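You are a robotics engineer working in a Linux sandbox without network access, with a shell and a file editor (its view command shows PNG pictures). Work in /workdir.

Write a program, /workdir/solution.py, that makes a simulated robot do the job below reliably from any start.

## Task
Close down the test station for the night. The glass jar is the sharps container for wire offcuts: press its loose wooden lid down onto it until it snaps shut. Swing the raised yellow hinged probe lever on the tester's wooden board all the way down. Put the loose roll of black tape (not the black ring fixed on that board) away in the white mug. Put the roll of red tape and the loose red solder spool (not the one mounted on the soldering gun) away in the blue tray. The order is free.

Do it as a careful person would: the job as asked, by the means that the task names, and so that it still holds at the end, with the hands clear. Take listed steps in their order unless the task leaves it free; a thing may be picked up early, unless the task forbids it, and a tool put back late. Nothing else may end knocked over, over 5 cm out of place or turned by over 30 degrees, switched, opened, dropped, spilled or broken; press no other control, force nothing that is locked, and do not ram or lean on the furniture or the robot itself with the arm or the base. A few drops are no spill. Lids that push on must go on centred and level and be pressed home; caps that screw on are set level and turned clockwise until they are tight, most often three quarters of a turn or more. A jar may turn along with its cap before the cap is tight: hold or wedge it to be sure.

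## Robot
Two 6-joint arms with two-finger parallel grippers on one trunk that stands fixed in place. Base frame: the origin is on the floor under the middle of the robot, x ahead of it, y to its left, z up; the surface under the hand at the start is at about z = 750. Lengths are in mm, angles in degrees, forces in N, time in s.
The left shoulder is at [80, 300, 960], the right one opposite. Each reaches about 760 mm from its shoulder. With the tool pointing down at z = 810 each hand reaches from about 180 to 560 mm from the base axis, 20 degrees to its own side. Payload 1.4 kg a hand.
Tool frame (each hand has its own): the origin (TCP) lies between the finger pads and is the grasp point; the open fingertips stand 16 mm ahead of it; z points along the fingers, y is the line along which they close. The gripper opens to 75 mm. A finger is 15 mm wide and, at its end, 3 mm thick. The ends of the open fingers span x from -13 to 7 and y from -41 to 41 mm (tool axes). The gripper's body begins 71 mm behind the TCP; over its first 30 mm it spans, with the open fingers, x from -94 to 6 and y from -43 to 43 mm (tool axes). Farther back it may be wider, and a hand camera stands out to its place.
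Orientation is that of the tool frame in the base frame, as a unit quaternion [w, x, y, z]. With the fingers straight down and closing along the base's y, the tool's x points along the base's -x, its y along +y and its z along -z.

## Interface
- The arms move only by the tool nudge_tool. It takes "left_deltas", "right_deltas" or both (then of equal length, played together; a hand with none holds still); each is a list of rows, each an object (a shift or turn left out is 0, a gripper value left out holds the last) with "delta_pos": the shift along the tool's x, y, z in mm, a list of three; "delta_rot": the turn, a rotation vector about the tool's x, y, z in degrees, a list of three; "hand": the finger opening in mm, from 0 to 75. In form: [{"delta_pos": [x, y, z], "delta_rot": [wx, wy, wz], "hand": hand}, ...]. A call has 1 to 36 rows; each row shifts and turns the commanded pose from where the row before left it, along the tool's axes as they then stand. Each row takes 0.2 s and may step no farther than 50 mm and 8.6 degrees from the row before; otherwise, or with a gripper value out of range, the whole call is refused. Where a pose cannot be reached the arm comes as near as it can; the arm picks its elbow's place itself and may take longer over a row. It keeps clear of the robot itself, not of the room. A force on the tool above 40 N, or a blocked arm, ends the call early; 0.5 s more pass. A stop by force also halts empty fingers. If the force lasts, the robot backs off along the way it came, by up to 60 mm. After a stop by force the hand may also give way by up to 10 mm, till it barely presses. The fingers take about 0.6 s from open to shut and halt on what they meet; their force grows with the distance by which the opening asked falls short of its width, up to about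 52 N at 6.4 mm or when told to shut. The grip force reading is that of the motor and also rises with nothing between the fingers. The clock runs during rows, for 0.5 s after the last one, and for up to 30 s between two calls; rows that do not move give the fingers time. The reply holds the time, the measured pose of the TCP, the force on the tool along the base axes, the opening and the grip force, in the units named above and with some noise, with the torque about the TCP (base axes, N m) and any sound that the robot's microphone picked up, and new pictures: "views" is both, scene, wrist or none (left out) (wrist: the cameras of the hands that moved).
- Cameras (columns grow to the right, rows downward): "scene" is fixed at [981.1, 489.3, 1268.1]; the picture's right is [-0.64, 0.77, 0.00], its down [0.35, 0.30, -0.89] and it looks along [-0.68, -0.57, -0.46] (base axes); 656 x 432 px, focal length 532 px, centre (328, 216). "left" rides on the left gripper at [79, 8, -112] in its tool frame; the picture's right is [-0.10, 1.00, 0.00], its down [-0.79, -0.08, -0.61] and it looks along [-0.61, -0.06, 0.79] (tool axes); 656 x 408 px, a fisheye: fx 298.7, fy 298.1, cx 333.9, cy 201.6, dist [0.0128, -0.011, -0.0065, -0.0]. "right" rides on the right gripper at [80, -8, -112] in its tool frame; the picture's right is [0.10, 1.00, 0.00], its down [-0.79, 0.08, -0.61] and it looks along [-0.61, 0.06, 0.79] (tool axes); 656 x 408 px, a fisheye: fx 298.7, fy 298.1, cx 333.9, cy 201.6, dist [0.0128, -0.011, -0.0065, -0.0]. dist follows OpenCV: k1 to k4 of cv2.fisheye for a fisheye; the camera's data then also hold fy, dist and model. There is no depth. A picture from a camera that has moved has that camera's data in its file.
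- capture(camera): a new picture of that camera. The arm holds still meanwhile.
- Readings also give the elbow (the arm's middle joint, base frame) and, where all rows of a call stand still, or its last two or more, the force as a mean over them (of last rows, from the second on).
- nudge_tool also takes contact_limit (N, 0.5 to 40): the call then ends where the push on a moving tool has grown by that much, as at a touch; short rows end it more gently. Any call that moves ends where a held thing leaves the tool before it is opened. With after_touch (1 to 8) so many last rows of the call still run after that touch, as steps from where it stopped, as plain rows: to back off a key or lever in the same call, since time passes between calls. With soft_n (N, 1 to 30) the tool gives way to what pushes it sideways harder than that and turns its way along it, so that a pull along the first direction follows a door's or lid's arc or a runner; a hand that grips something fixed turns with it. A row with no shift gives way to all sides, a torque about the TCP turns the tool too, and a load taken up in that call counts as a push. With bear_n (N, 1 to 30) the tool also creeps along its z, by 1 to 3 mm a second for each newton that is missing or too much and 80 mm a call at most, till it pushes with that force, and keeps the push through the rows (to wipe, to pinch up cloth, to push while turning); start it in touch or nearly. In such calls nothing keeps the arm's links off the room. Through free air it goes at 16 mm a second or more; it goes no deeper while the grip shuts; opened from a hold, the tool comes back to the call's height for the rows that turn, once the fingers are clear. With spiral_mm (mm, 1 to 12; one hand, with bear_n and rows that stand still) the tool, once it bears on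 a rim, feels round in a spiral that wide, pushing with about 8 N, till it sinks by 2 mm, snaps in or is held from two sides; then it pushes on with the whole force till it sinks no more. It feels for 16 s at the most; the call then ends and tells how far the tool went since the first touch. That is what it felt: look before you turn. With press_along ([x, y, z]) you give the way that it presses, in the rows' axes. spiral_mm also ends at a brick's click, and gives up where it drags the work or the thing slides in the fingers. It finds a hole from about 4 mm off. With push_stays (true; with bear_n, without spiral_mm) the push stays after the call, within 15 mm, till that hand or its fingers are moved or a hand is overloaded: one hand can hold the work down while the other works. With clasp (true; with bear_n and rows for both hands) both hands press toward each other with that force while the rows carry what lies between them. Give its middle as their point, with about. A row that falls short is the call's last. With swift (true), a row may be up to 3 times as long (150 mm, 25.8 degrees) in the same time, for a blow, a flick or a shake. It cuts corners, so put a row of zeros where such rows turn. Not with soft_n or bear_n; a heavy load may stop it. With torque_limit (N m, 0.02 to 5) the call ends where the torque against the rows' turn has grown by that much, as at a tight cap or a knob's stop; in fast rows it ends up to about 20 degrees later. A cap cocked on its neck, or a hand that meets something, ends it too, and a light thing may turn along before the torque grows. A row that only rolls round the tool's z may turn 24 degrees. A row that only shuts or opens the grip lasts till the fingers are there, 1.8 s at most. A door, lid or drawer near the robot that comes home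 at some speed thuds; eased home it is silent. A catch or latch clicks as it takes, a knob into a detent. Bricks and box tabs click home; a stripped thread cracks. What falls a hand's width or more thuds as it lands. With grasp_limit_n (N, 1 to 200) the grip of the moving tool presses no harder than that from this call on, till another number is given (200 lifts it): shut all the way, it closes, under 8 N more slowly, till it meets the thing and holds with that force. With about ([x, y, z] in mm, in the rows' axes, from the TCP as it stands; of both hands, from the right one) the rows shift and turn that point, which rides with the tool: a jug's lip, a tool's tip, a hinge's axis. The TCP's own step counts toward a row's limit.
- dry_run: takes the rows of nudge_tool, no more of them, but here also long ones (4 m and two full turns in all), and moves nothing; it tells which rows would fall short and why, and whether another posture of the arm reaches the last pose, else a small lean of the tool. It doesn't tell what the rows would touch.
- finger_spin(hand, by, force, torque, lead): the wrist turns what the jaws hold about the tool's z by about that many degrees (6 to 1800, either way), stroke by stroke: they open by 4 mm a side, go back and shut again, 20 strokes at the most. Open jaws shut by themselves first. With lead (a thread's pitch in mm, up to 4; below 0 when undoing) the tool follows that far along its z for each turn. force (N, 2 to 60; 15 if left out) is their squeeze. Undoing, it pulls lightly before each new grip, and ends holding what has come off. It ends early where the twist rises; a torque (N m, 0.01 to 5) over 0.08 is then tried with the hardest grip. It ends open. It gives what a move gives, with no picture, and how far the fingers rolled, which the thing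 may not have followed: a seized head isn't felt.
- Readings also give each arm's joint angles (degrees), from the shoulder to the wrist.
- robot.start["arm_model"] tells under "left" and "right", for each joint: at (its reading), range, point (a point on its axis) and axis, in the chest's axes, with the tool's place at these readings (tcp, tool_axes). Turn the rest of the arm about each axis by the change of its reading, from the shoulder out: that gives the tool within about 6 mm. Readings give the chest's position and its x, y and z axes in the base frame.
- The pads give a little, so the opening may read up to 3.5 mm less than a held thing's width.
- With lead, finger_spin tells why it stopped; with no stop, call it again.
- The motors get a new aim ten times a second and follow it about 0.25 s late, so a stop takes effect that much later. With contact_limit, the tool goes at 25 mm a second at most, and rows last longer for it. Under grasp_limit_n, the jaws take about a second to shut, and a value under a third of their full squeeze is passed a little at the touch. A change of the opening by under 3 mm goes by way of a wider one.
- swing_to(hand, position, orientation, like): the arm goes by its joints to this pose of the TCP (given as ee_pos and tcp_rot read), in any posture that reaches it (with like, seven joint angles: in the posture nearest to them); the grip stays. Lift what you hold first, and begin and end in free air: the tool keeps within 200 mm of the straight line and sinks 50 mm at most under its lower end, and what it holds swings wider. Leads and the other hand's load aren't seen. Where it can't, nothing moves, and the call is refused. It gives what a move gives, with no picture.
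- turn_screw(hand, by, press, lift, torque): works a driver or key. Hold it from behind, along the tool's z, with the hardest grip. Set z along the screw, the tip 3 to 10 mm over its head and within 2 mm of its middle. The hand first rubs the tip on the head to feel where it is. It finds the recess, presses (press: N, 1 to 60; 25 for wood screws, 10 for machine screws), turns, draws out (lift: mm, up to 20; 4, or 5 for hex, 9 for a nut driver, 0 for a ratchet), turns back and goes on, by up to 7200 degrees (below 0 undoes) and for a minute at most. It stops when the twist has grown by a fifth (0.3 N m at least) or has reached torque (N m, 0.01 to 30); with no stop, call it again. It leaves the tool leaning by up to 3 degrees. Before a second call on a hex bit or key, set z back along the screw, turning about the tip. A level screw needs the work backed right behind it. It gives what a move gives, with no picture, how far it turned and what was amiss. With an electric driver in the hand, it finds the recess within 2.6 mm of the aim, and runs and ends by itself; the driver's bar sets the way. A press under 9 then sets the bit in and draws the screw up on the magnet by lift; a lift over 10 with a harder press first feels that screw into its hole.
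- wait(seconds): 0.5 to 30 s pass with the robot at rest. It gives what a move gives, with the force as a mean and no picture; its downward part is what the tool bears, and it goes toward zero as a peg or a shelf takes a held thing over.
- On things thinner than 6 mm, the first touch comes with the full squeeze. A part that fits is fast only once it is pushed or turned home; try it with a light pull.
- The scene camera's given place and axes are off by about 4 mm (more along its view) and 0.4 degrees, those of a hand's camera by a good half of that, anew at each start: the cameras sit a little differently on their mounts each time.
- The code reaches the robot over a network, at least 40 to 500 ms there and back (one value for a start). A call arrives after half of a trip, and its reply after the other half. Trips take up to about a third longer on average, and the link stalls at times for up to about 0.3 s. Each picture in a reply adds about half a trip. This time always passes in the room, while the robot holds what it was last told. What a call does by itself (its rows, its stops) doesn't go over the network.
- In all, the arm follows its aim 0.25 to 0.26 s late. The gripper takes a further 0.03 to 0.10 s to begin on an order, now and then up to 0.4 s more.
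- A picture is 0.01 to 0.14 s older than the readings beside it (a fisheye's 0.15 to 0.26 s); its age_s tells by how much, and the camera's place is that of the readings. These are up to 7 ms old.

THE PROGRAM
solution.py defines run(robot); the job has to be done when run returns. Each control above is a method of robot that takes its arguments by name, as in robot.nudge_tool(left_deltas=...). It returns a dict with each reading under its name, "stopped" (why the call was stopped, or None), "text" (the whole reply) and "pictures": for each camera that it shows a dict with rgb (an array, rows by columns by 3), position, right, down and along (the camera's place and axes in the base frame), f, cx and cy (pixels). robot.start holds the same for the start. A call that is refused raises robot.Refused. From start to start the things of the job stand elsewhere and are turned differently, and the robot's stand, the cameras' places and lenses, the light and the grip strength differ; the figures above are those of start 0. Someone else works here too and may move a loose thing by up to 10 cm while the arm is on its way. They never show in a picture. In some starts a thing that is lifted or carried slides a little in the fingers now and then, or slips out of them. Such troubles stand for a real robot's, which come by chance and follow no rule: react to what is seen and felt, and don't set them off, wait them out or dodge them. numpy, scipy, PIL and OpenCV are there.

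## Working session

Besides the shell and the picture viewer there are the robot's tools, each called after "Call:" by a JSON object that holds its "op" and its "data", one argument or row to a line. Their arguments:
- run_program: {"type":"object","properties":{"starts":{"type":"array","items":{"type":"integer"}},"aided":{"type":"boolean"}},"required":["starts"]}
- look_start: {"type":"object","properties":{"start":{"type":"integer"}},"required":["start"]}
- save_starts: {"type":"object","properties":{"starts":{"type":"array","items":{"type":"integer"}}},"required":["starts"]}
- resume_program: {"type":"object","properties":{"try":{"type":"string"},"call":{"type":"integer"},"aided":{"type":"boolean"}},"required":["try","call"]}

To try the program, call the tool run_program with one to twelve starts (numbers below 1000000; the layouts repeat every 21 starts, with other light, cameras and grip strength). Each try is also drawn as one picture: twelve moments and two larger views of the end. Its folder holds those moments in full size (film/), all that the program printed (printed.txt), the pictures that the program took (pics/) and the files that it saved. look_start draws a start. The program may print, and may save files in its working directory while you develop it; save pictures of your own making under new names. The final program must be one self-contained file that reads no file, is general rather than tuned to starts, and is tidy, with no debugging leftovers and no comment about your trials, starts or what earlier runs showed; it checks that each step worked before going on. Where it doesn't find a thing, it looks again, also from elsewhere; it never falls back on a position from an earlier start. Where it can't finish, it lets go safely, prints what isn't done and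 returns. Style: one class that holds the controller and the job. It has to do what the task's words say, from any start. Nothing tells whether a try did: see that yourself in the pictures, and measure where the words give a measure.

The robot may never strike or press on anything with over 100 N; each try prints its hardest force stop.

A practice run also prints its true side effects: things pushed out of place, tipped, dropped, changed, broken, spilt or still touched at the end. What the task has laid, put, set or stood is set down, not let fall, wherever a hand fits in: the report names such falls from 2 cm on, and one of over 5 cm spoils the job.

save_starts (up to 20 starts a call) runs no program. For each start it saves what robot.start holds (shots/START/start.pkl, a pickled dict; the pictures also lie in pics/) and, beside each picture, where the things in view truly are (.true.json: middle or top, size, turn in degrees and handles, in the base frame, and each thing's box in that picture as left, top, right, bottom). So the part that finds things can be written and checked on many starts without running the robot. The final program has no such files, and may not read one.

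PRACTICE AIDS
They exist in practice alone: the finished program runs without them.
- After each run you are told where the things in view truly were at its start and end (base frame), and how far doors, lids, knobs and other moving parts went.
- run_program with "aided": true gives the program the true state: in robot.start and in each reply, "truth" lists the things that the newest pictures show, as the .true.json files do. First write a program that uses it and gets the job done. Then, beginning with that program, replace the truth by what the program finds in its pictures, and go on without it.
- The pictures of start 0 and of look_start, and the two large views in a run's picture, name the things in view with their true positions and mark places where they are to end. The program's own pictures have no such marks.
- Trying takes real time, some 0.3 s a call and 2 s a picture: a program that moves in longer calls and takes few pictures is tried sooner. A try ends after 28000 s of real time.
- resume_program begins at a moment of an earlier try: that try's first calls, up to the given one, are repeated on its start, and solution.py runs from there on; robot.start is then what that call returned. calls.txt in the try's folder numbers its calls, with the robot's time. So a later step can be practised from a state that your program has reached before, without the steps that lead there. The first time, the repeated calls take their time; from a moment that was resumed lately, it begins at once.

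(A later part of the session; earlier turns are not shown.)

View /workdir/runs/046_start126001/film.png

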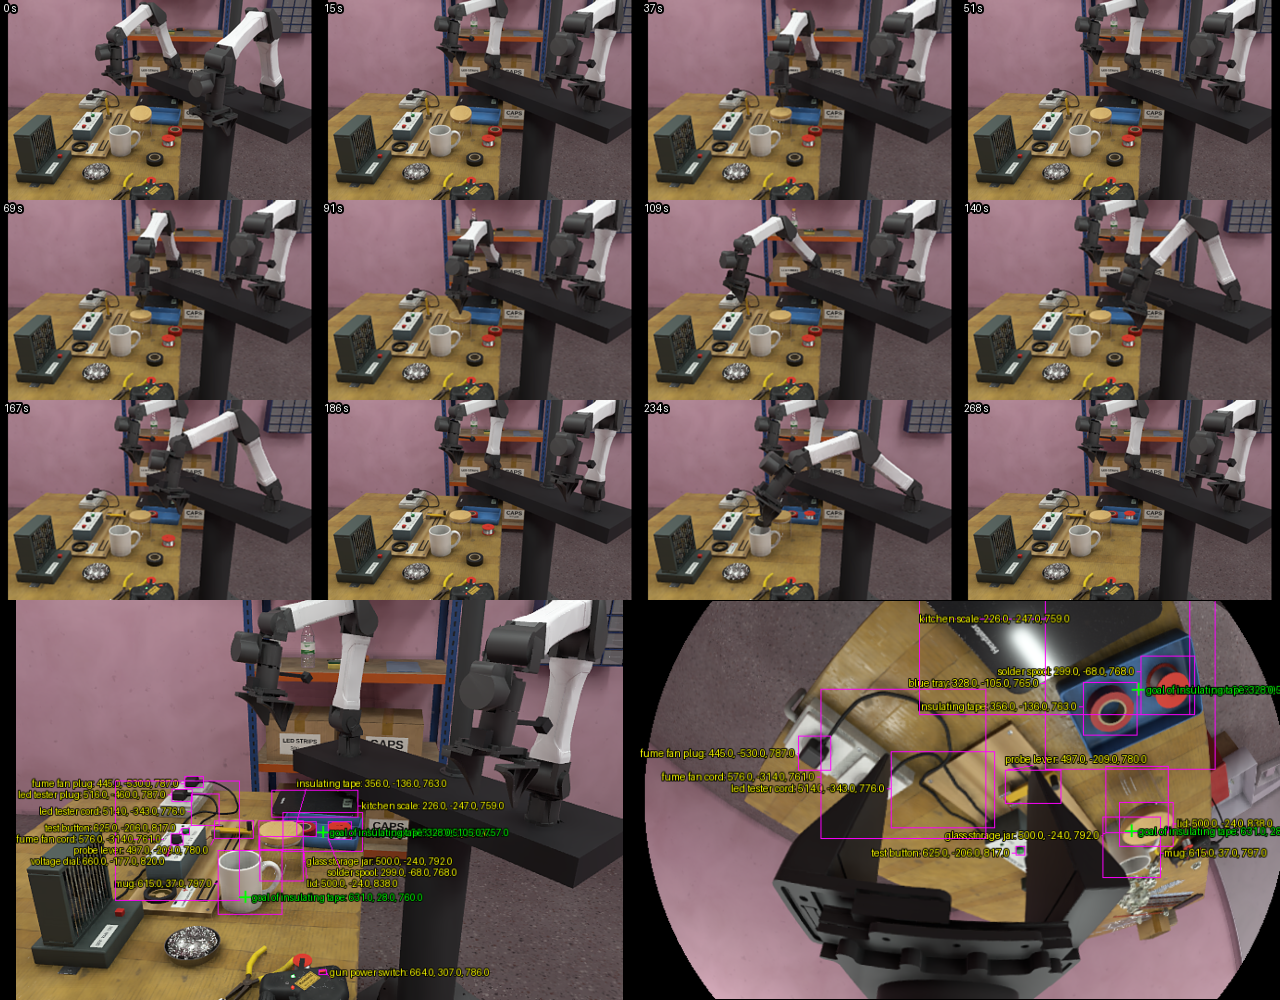

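```bash
cd /workdir; ls runs/046_start126001/film runs/046_start126001/pics | head -90; grep -n -i -B6 -A12 "left the tool" runs/046_start126001/calls.txt | cut -c1-220 | head -60; cat dev/mont.py
```

```text
runs/046_start126001/film:
00_0s.png
01_15s.png
02_37s.png
03_51s.png
04_69s.png
05_91s.png
06_109s.png
07_140s.png
08_167s.png
09_186s.png
10_234s.png
11_268s.png

runs/046_start126001/pics:
000_left.json
000_left.png
000_right.json
000_right.png
000_scene.json
000_scene.png
005_right.json
005_right.png
010_left.json
010_left.png
012_scene.json
012_scene.png
016_right.json
016_right.png
018_right.json
018_right.png
040_right.json
040_right.png
043_scene.json
043_scene.png
047_right.json
047_right.png
049_right.json
049_right.png
066_right.json
066_right.png
071_right.json
071_right.png
082_right.json
082_right.png
086_right.json
086_right.png
090_right.json
090_right.png
100_right.json
100_right.png
105_left.json
105_left.png
111_left.json
111_left.png
117_left.json
117_left.png
119_left.json
119_left.png
125_left.json
125_left.png
129_left.json
129_left.png
131_left.json
131_left.png
141_scene.json
141_scene.png
144_left.json
144_left.png
149_left.json
149_left.png
154_left.json
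154_left.png
157_left.json
157_left.png
162_left.json
162_left.png
166_left.json
166_left.png
169_left.json
169_left.png
175_left.json
175_left.png
177_left.json
177_left.png
180_left.json
180_left.png
188_left.json
188_left.png
192_right.json
import sys,glob,json,cv2,numpy as np
run=sys.argv[1]; ims=[]
for n in sys.argv[2:]:
    f=glob.glob(f'/workdir/runs/{run}/pics/{int(n):03d}_*.png')[0]; im=cv2.imread(f)[:408,68:588]; im=cv2.resize(im,(416,326),interpolation=cv2.INTER_AREA)
    cv2.putText(im,f.split('/')[-1][:-4],(5,20),0,.6,(0,255,255),2); ims.append(im)
while len(ims)%3: ims.append(ims[0]*0)
cv2.imwrite('z.png',np.vstack([np.hstack(ims[i:i+3]) for i in range(0,len(ims),3)]))
```

```bash
cd /workdir; python3 - <<'E'
import glob,cv2,numpy as np
for r in ('045','046'):
    ims=[]
    for d in sorted(glob.glob(f'runs/{r}_*')):
        f=sorted(glob.glob(d+'/film/11_*.png'))[0]
        im=cv2.imread(f); im=cv2.resize(im,(480,316),interpolation=cv2.INTER_AREA)
        cv2.putText(im,d.split('start')[1],(5,22),0,.7,(0,255,255),2); ims.append(im)
    cv2.imwrite(f'dev/ends_{r}.png',np.vstack([np.hstack(ims[i:i+3]) for i in range(0,12,3)]))
E
cmp solution.py runs/046_start357020/solution.py && echo same; grep -nE "open\(|pickle|truth|imwrite|np\.save|TODO|start [0-9]" solution.py; awk 'length>120' solution.py | wc -l; grep -c "^class " solution.py; grep -n "^class \|^def run" solution.py
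```

```text
same
0
1
456:class Station:
1236:def run(robot):
```

View /workdir/dev/ends_046.png

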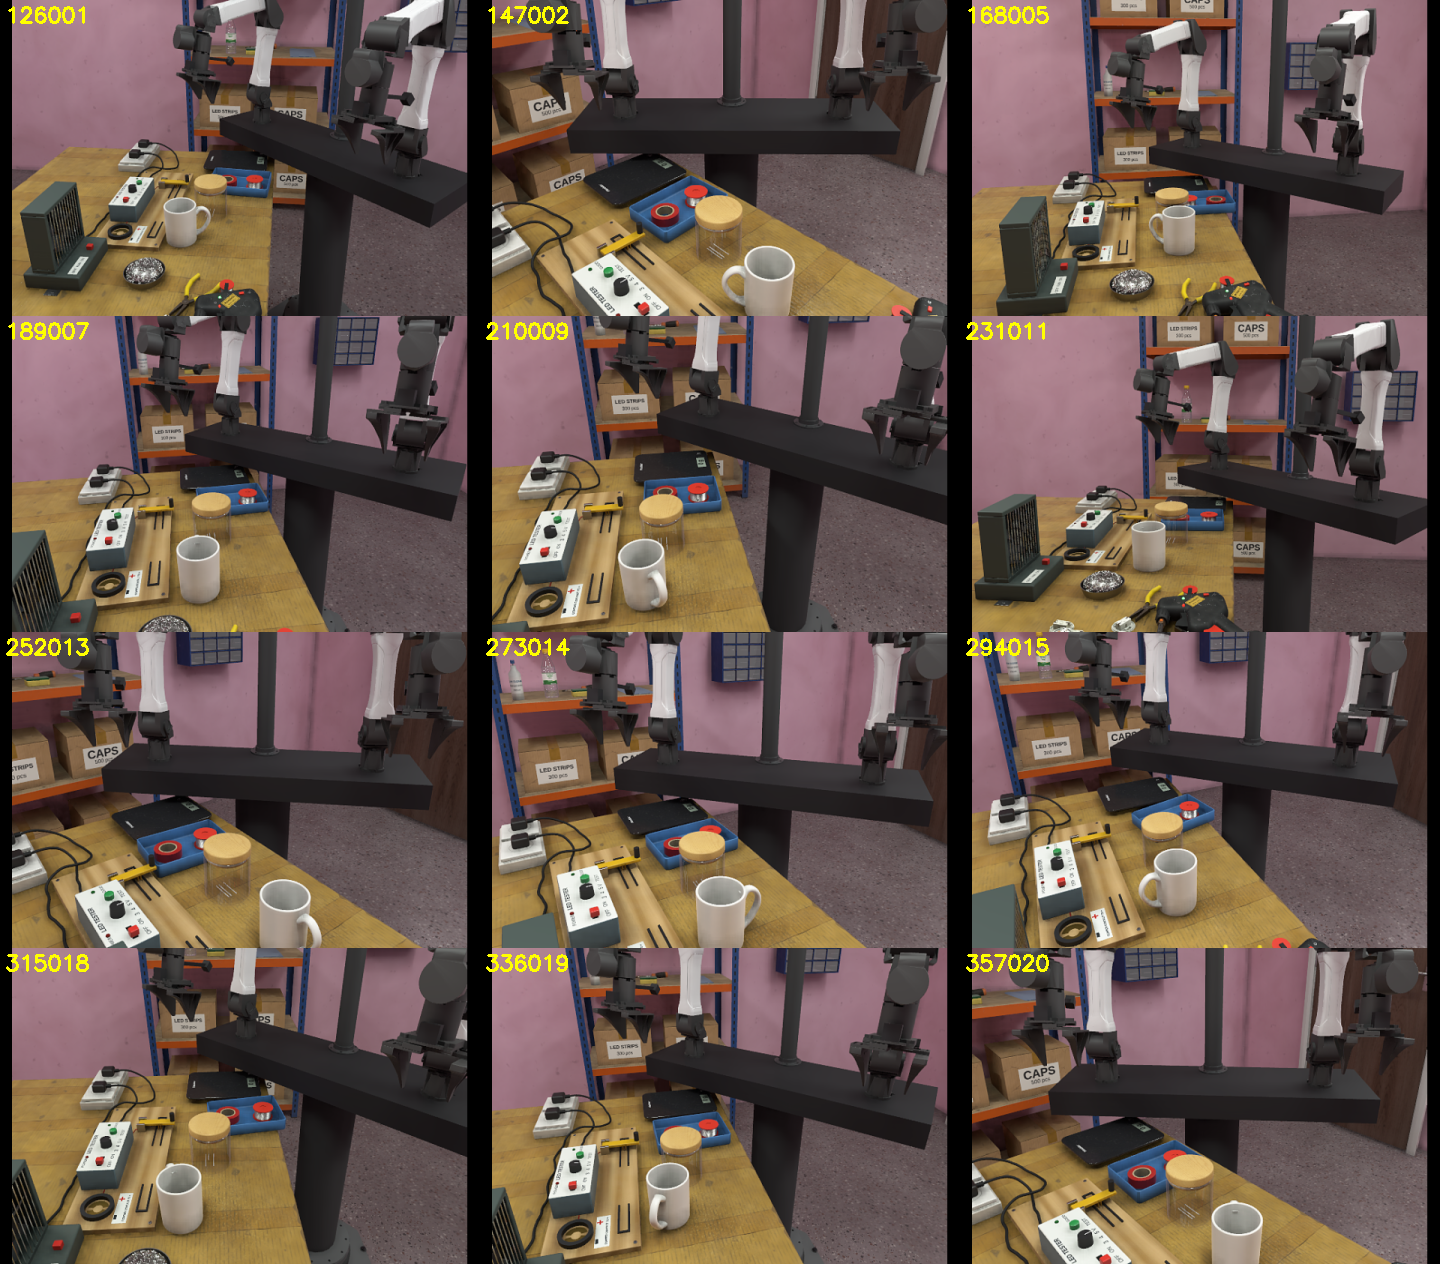

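View /workdir/dev/ends_045.png

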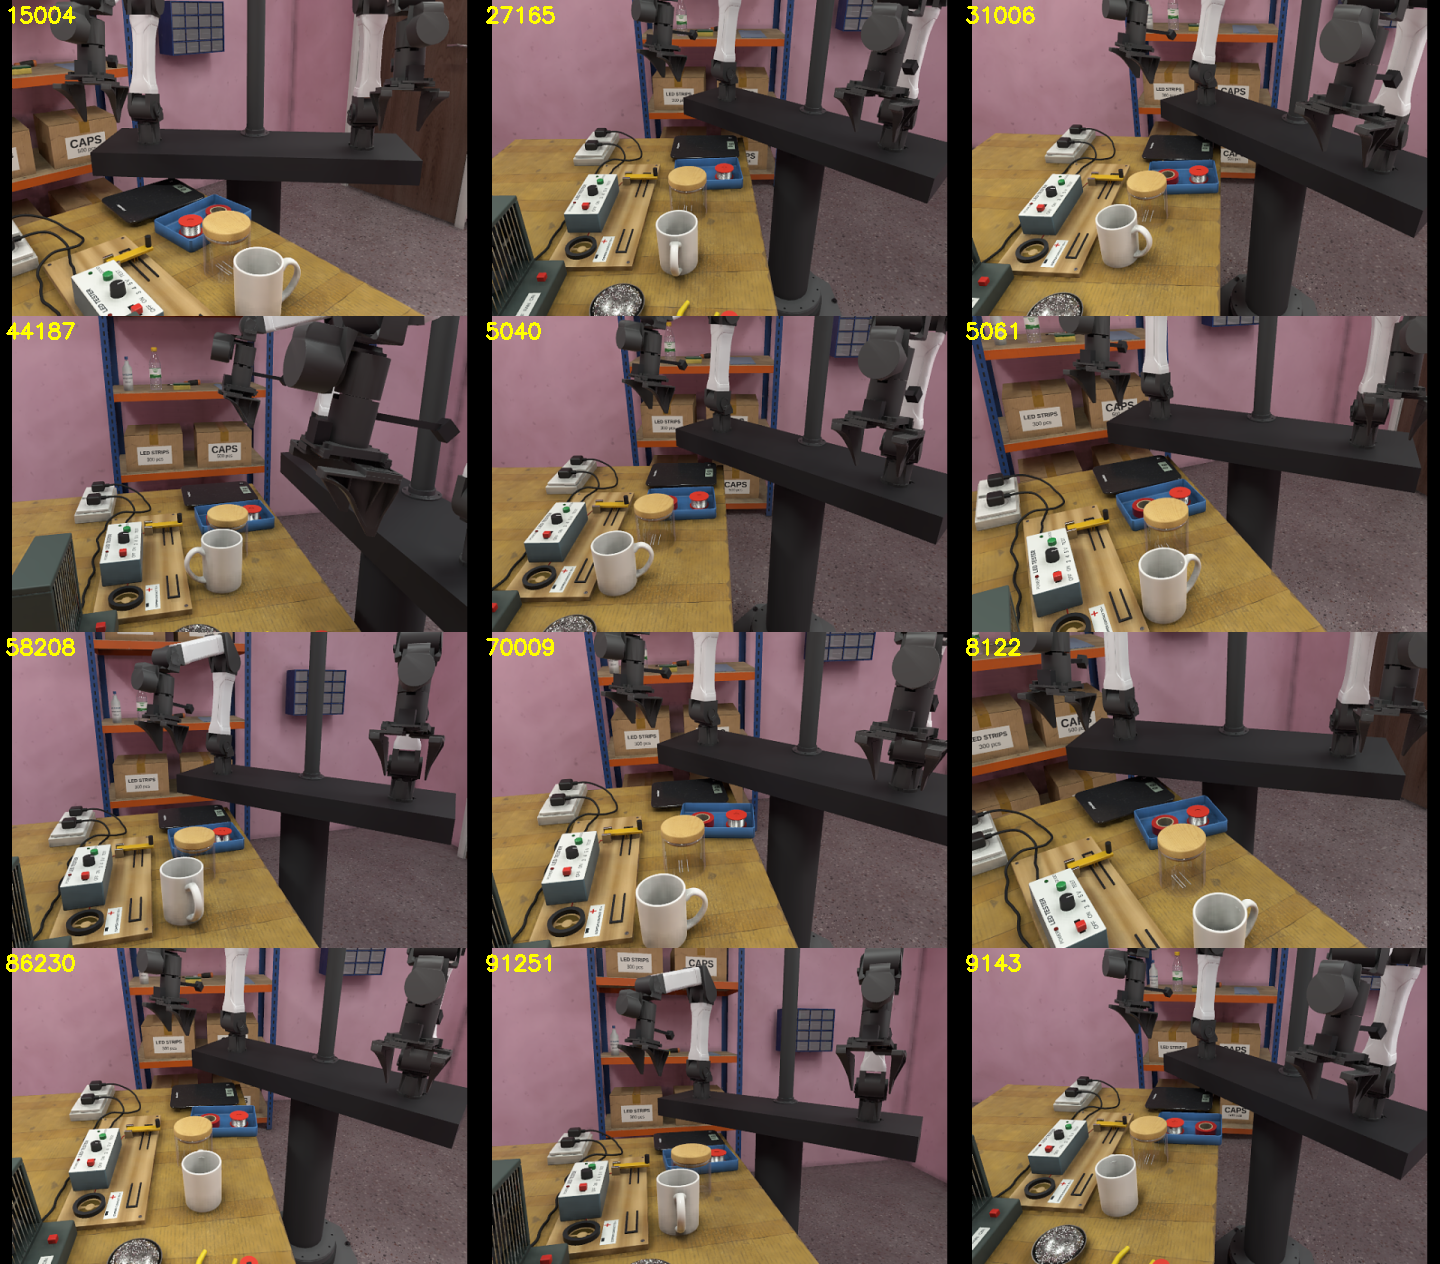

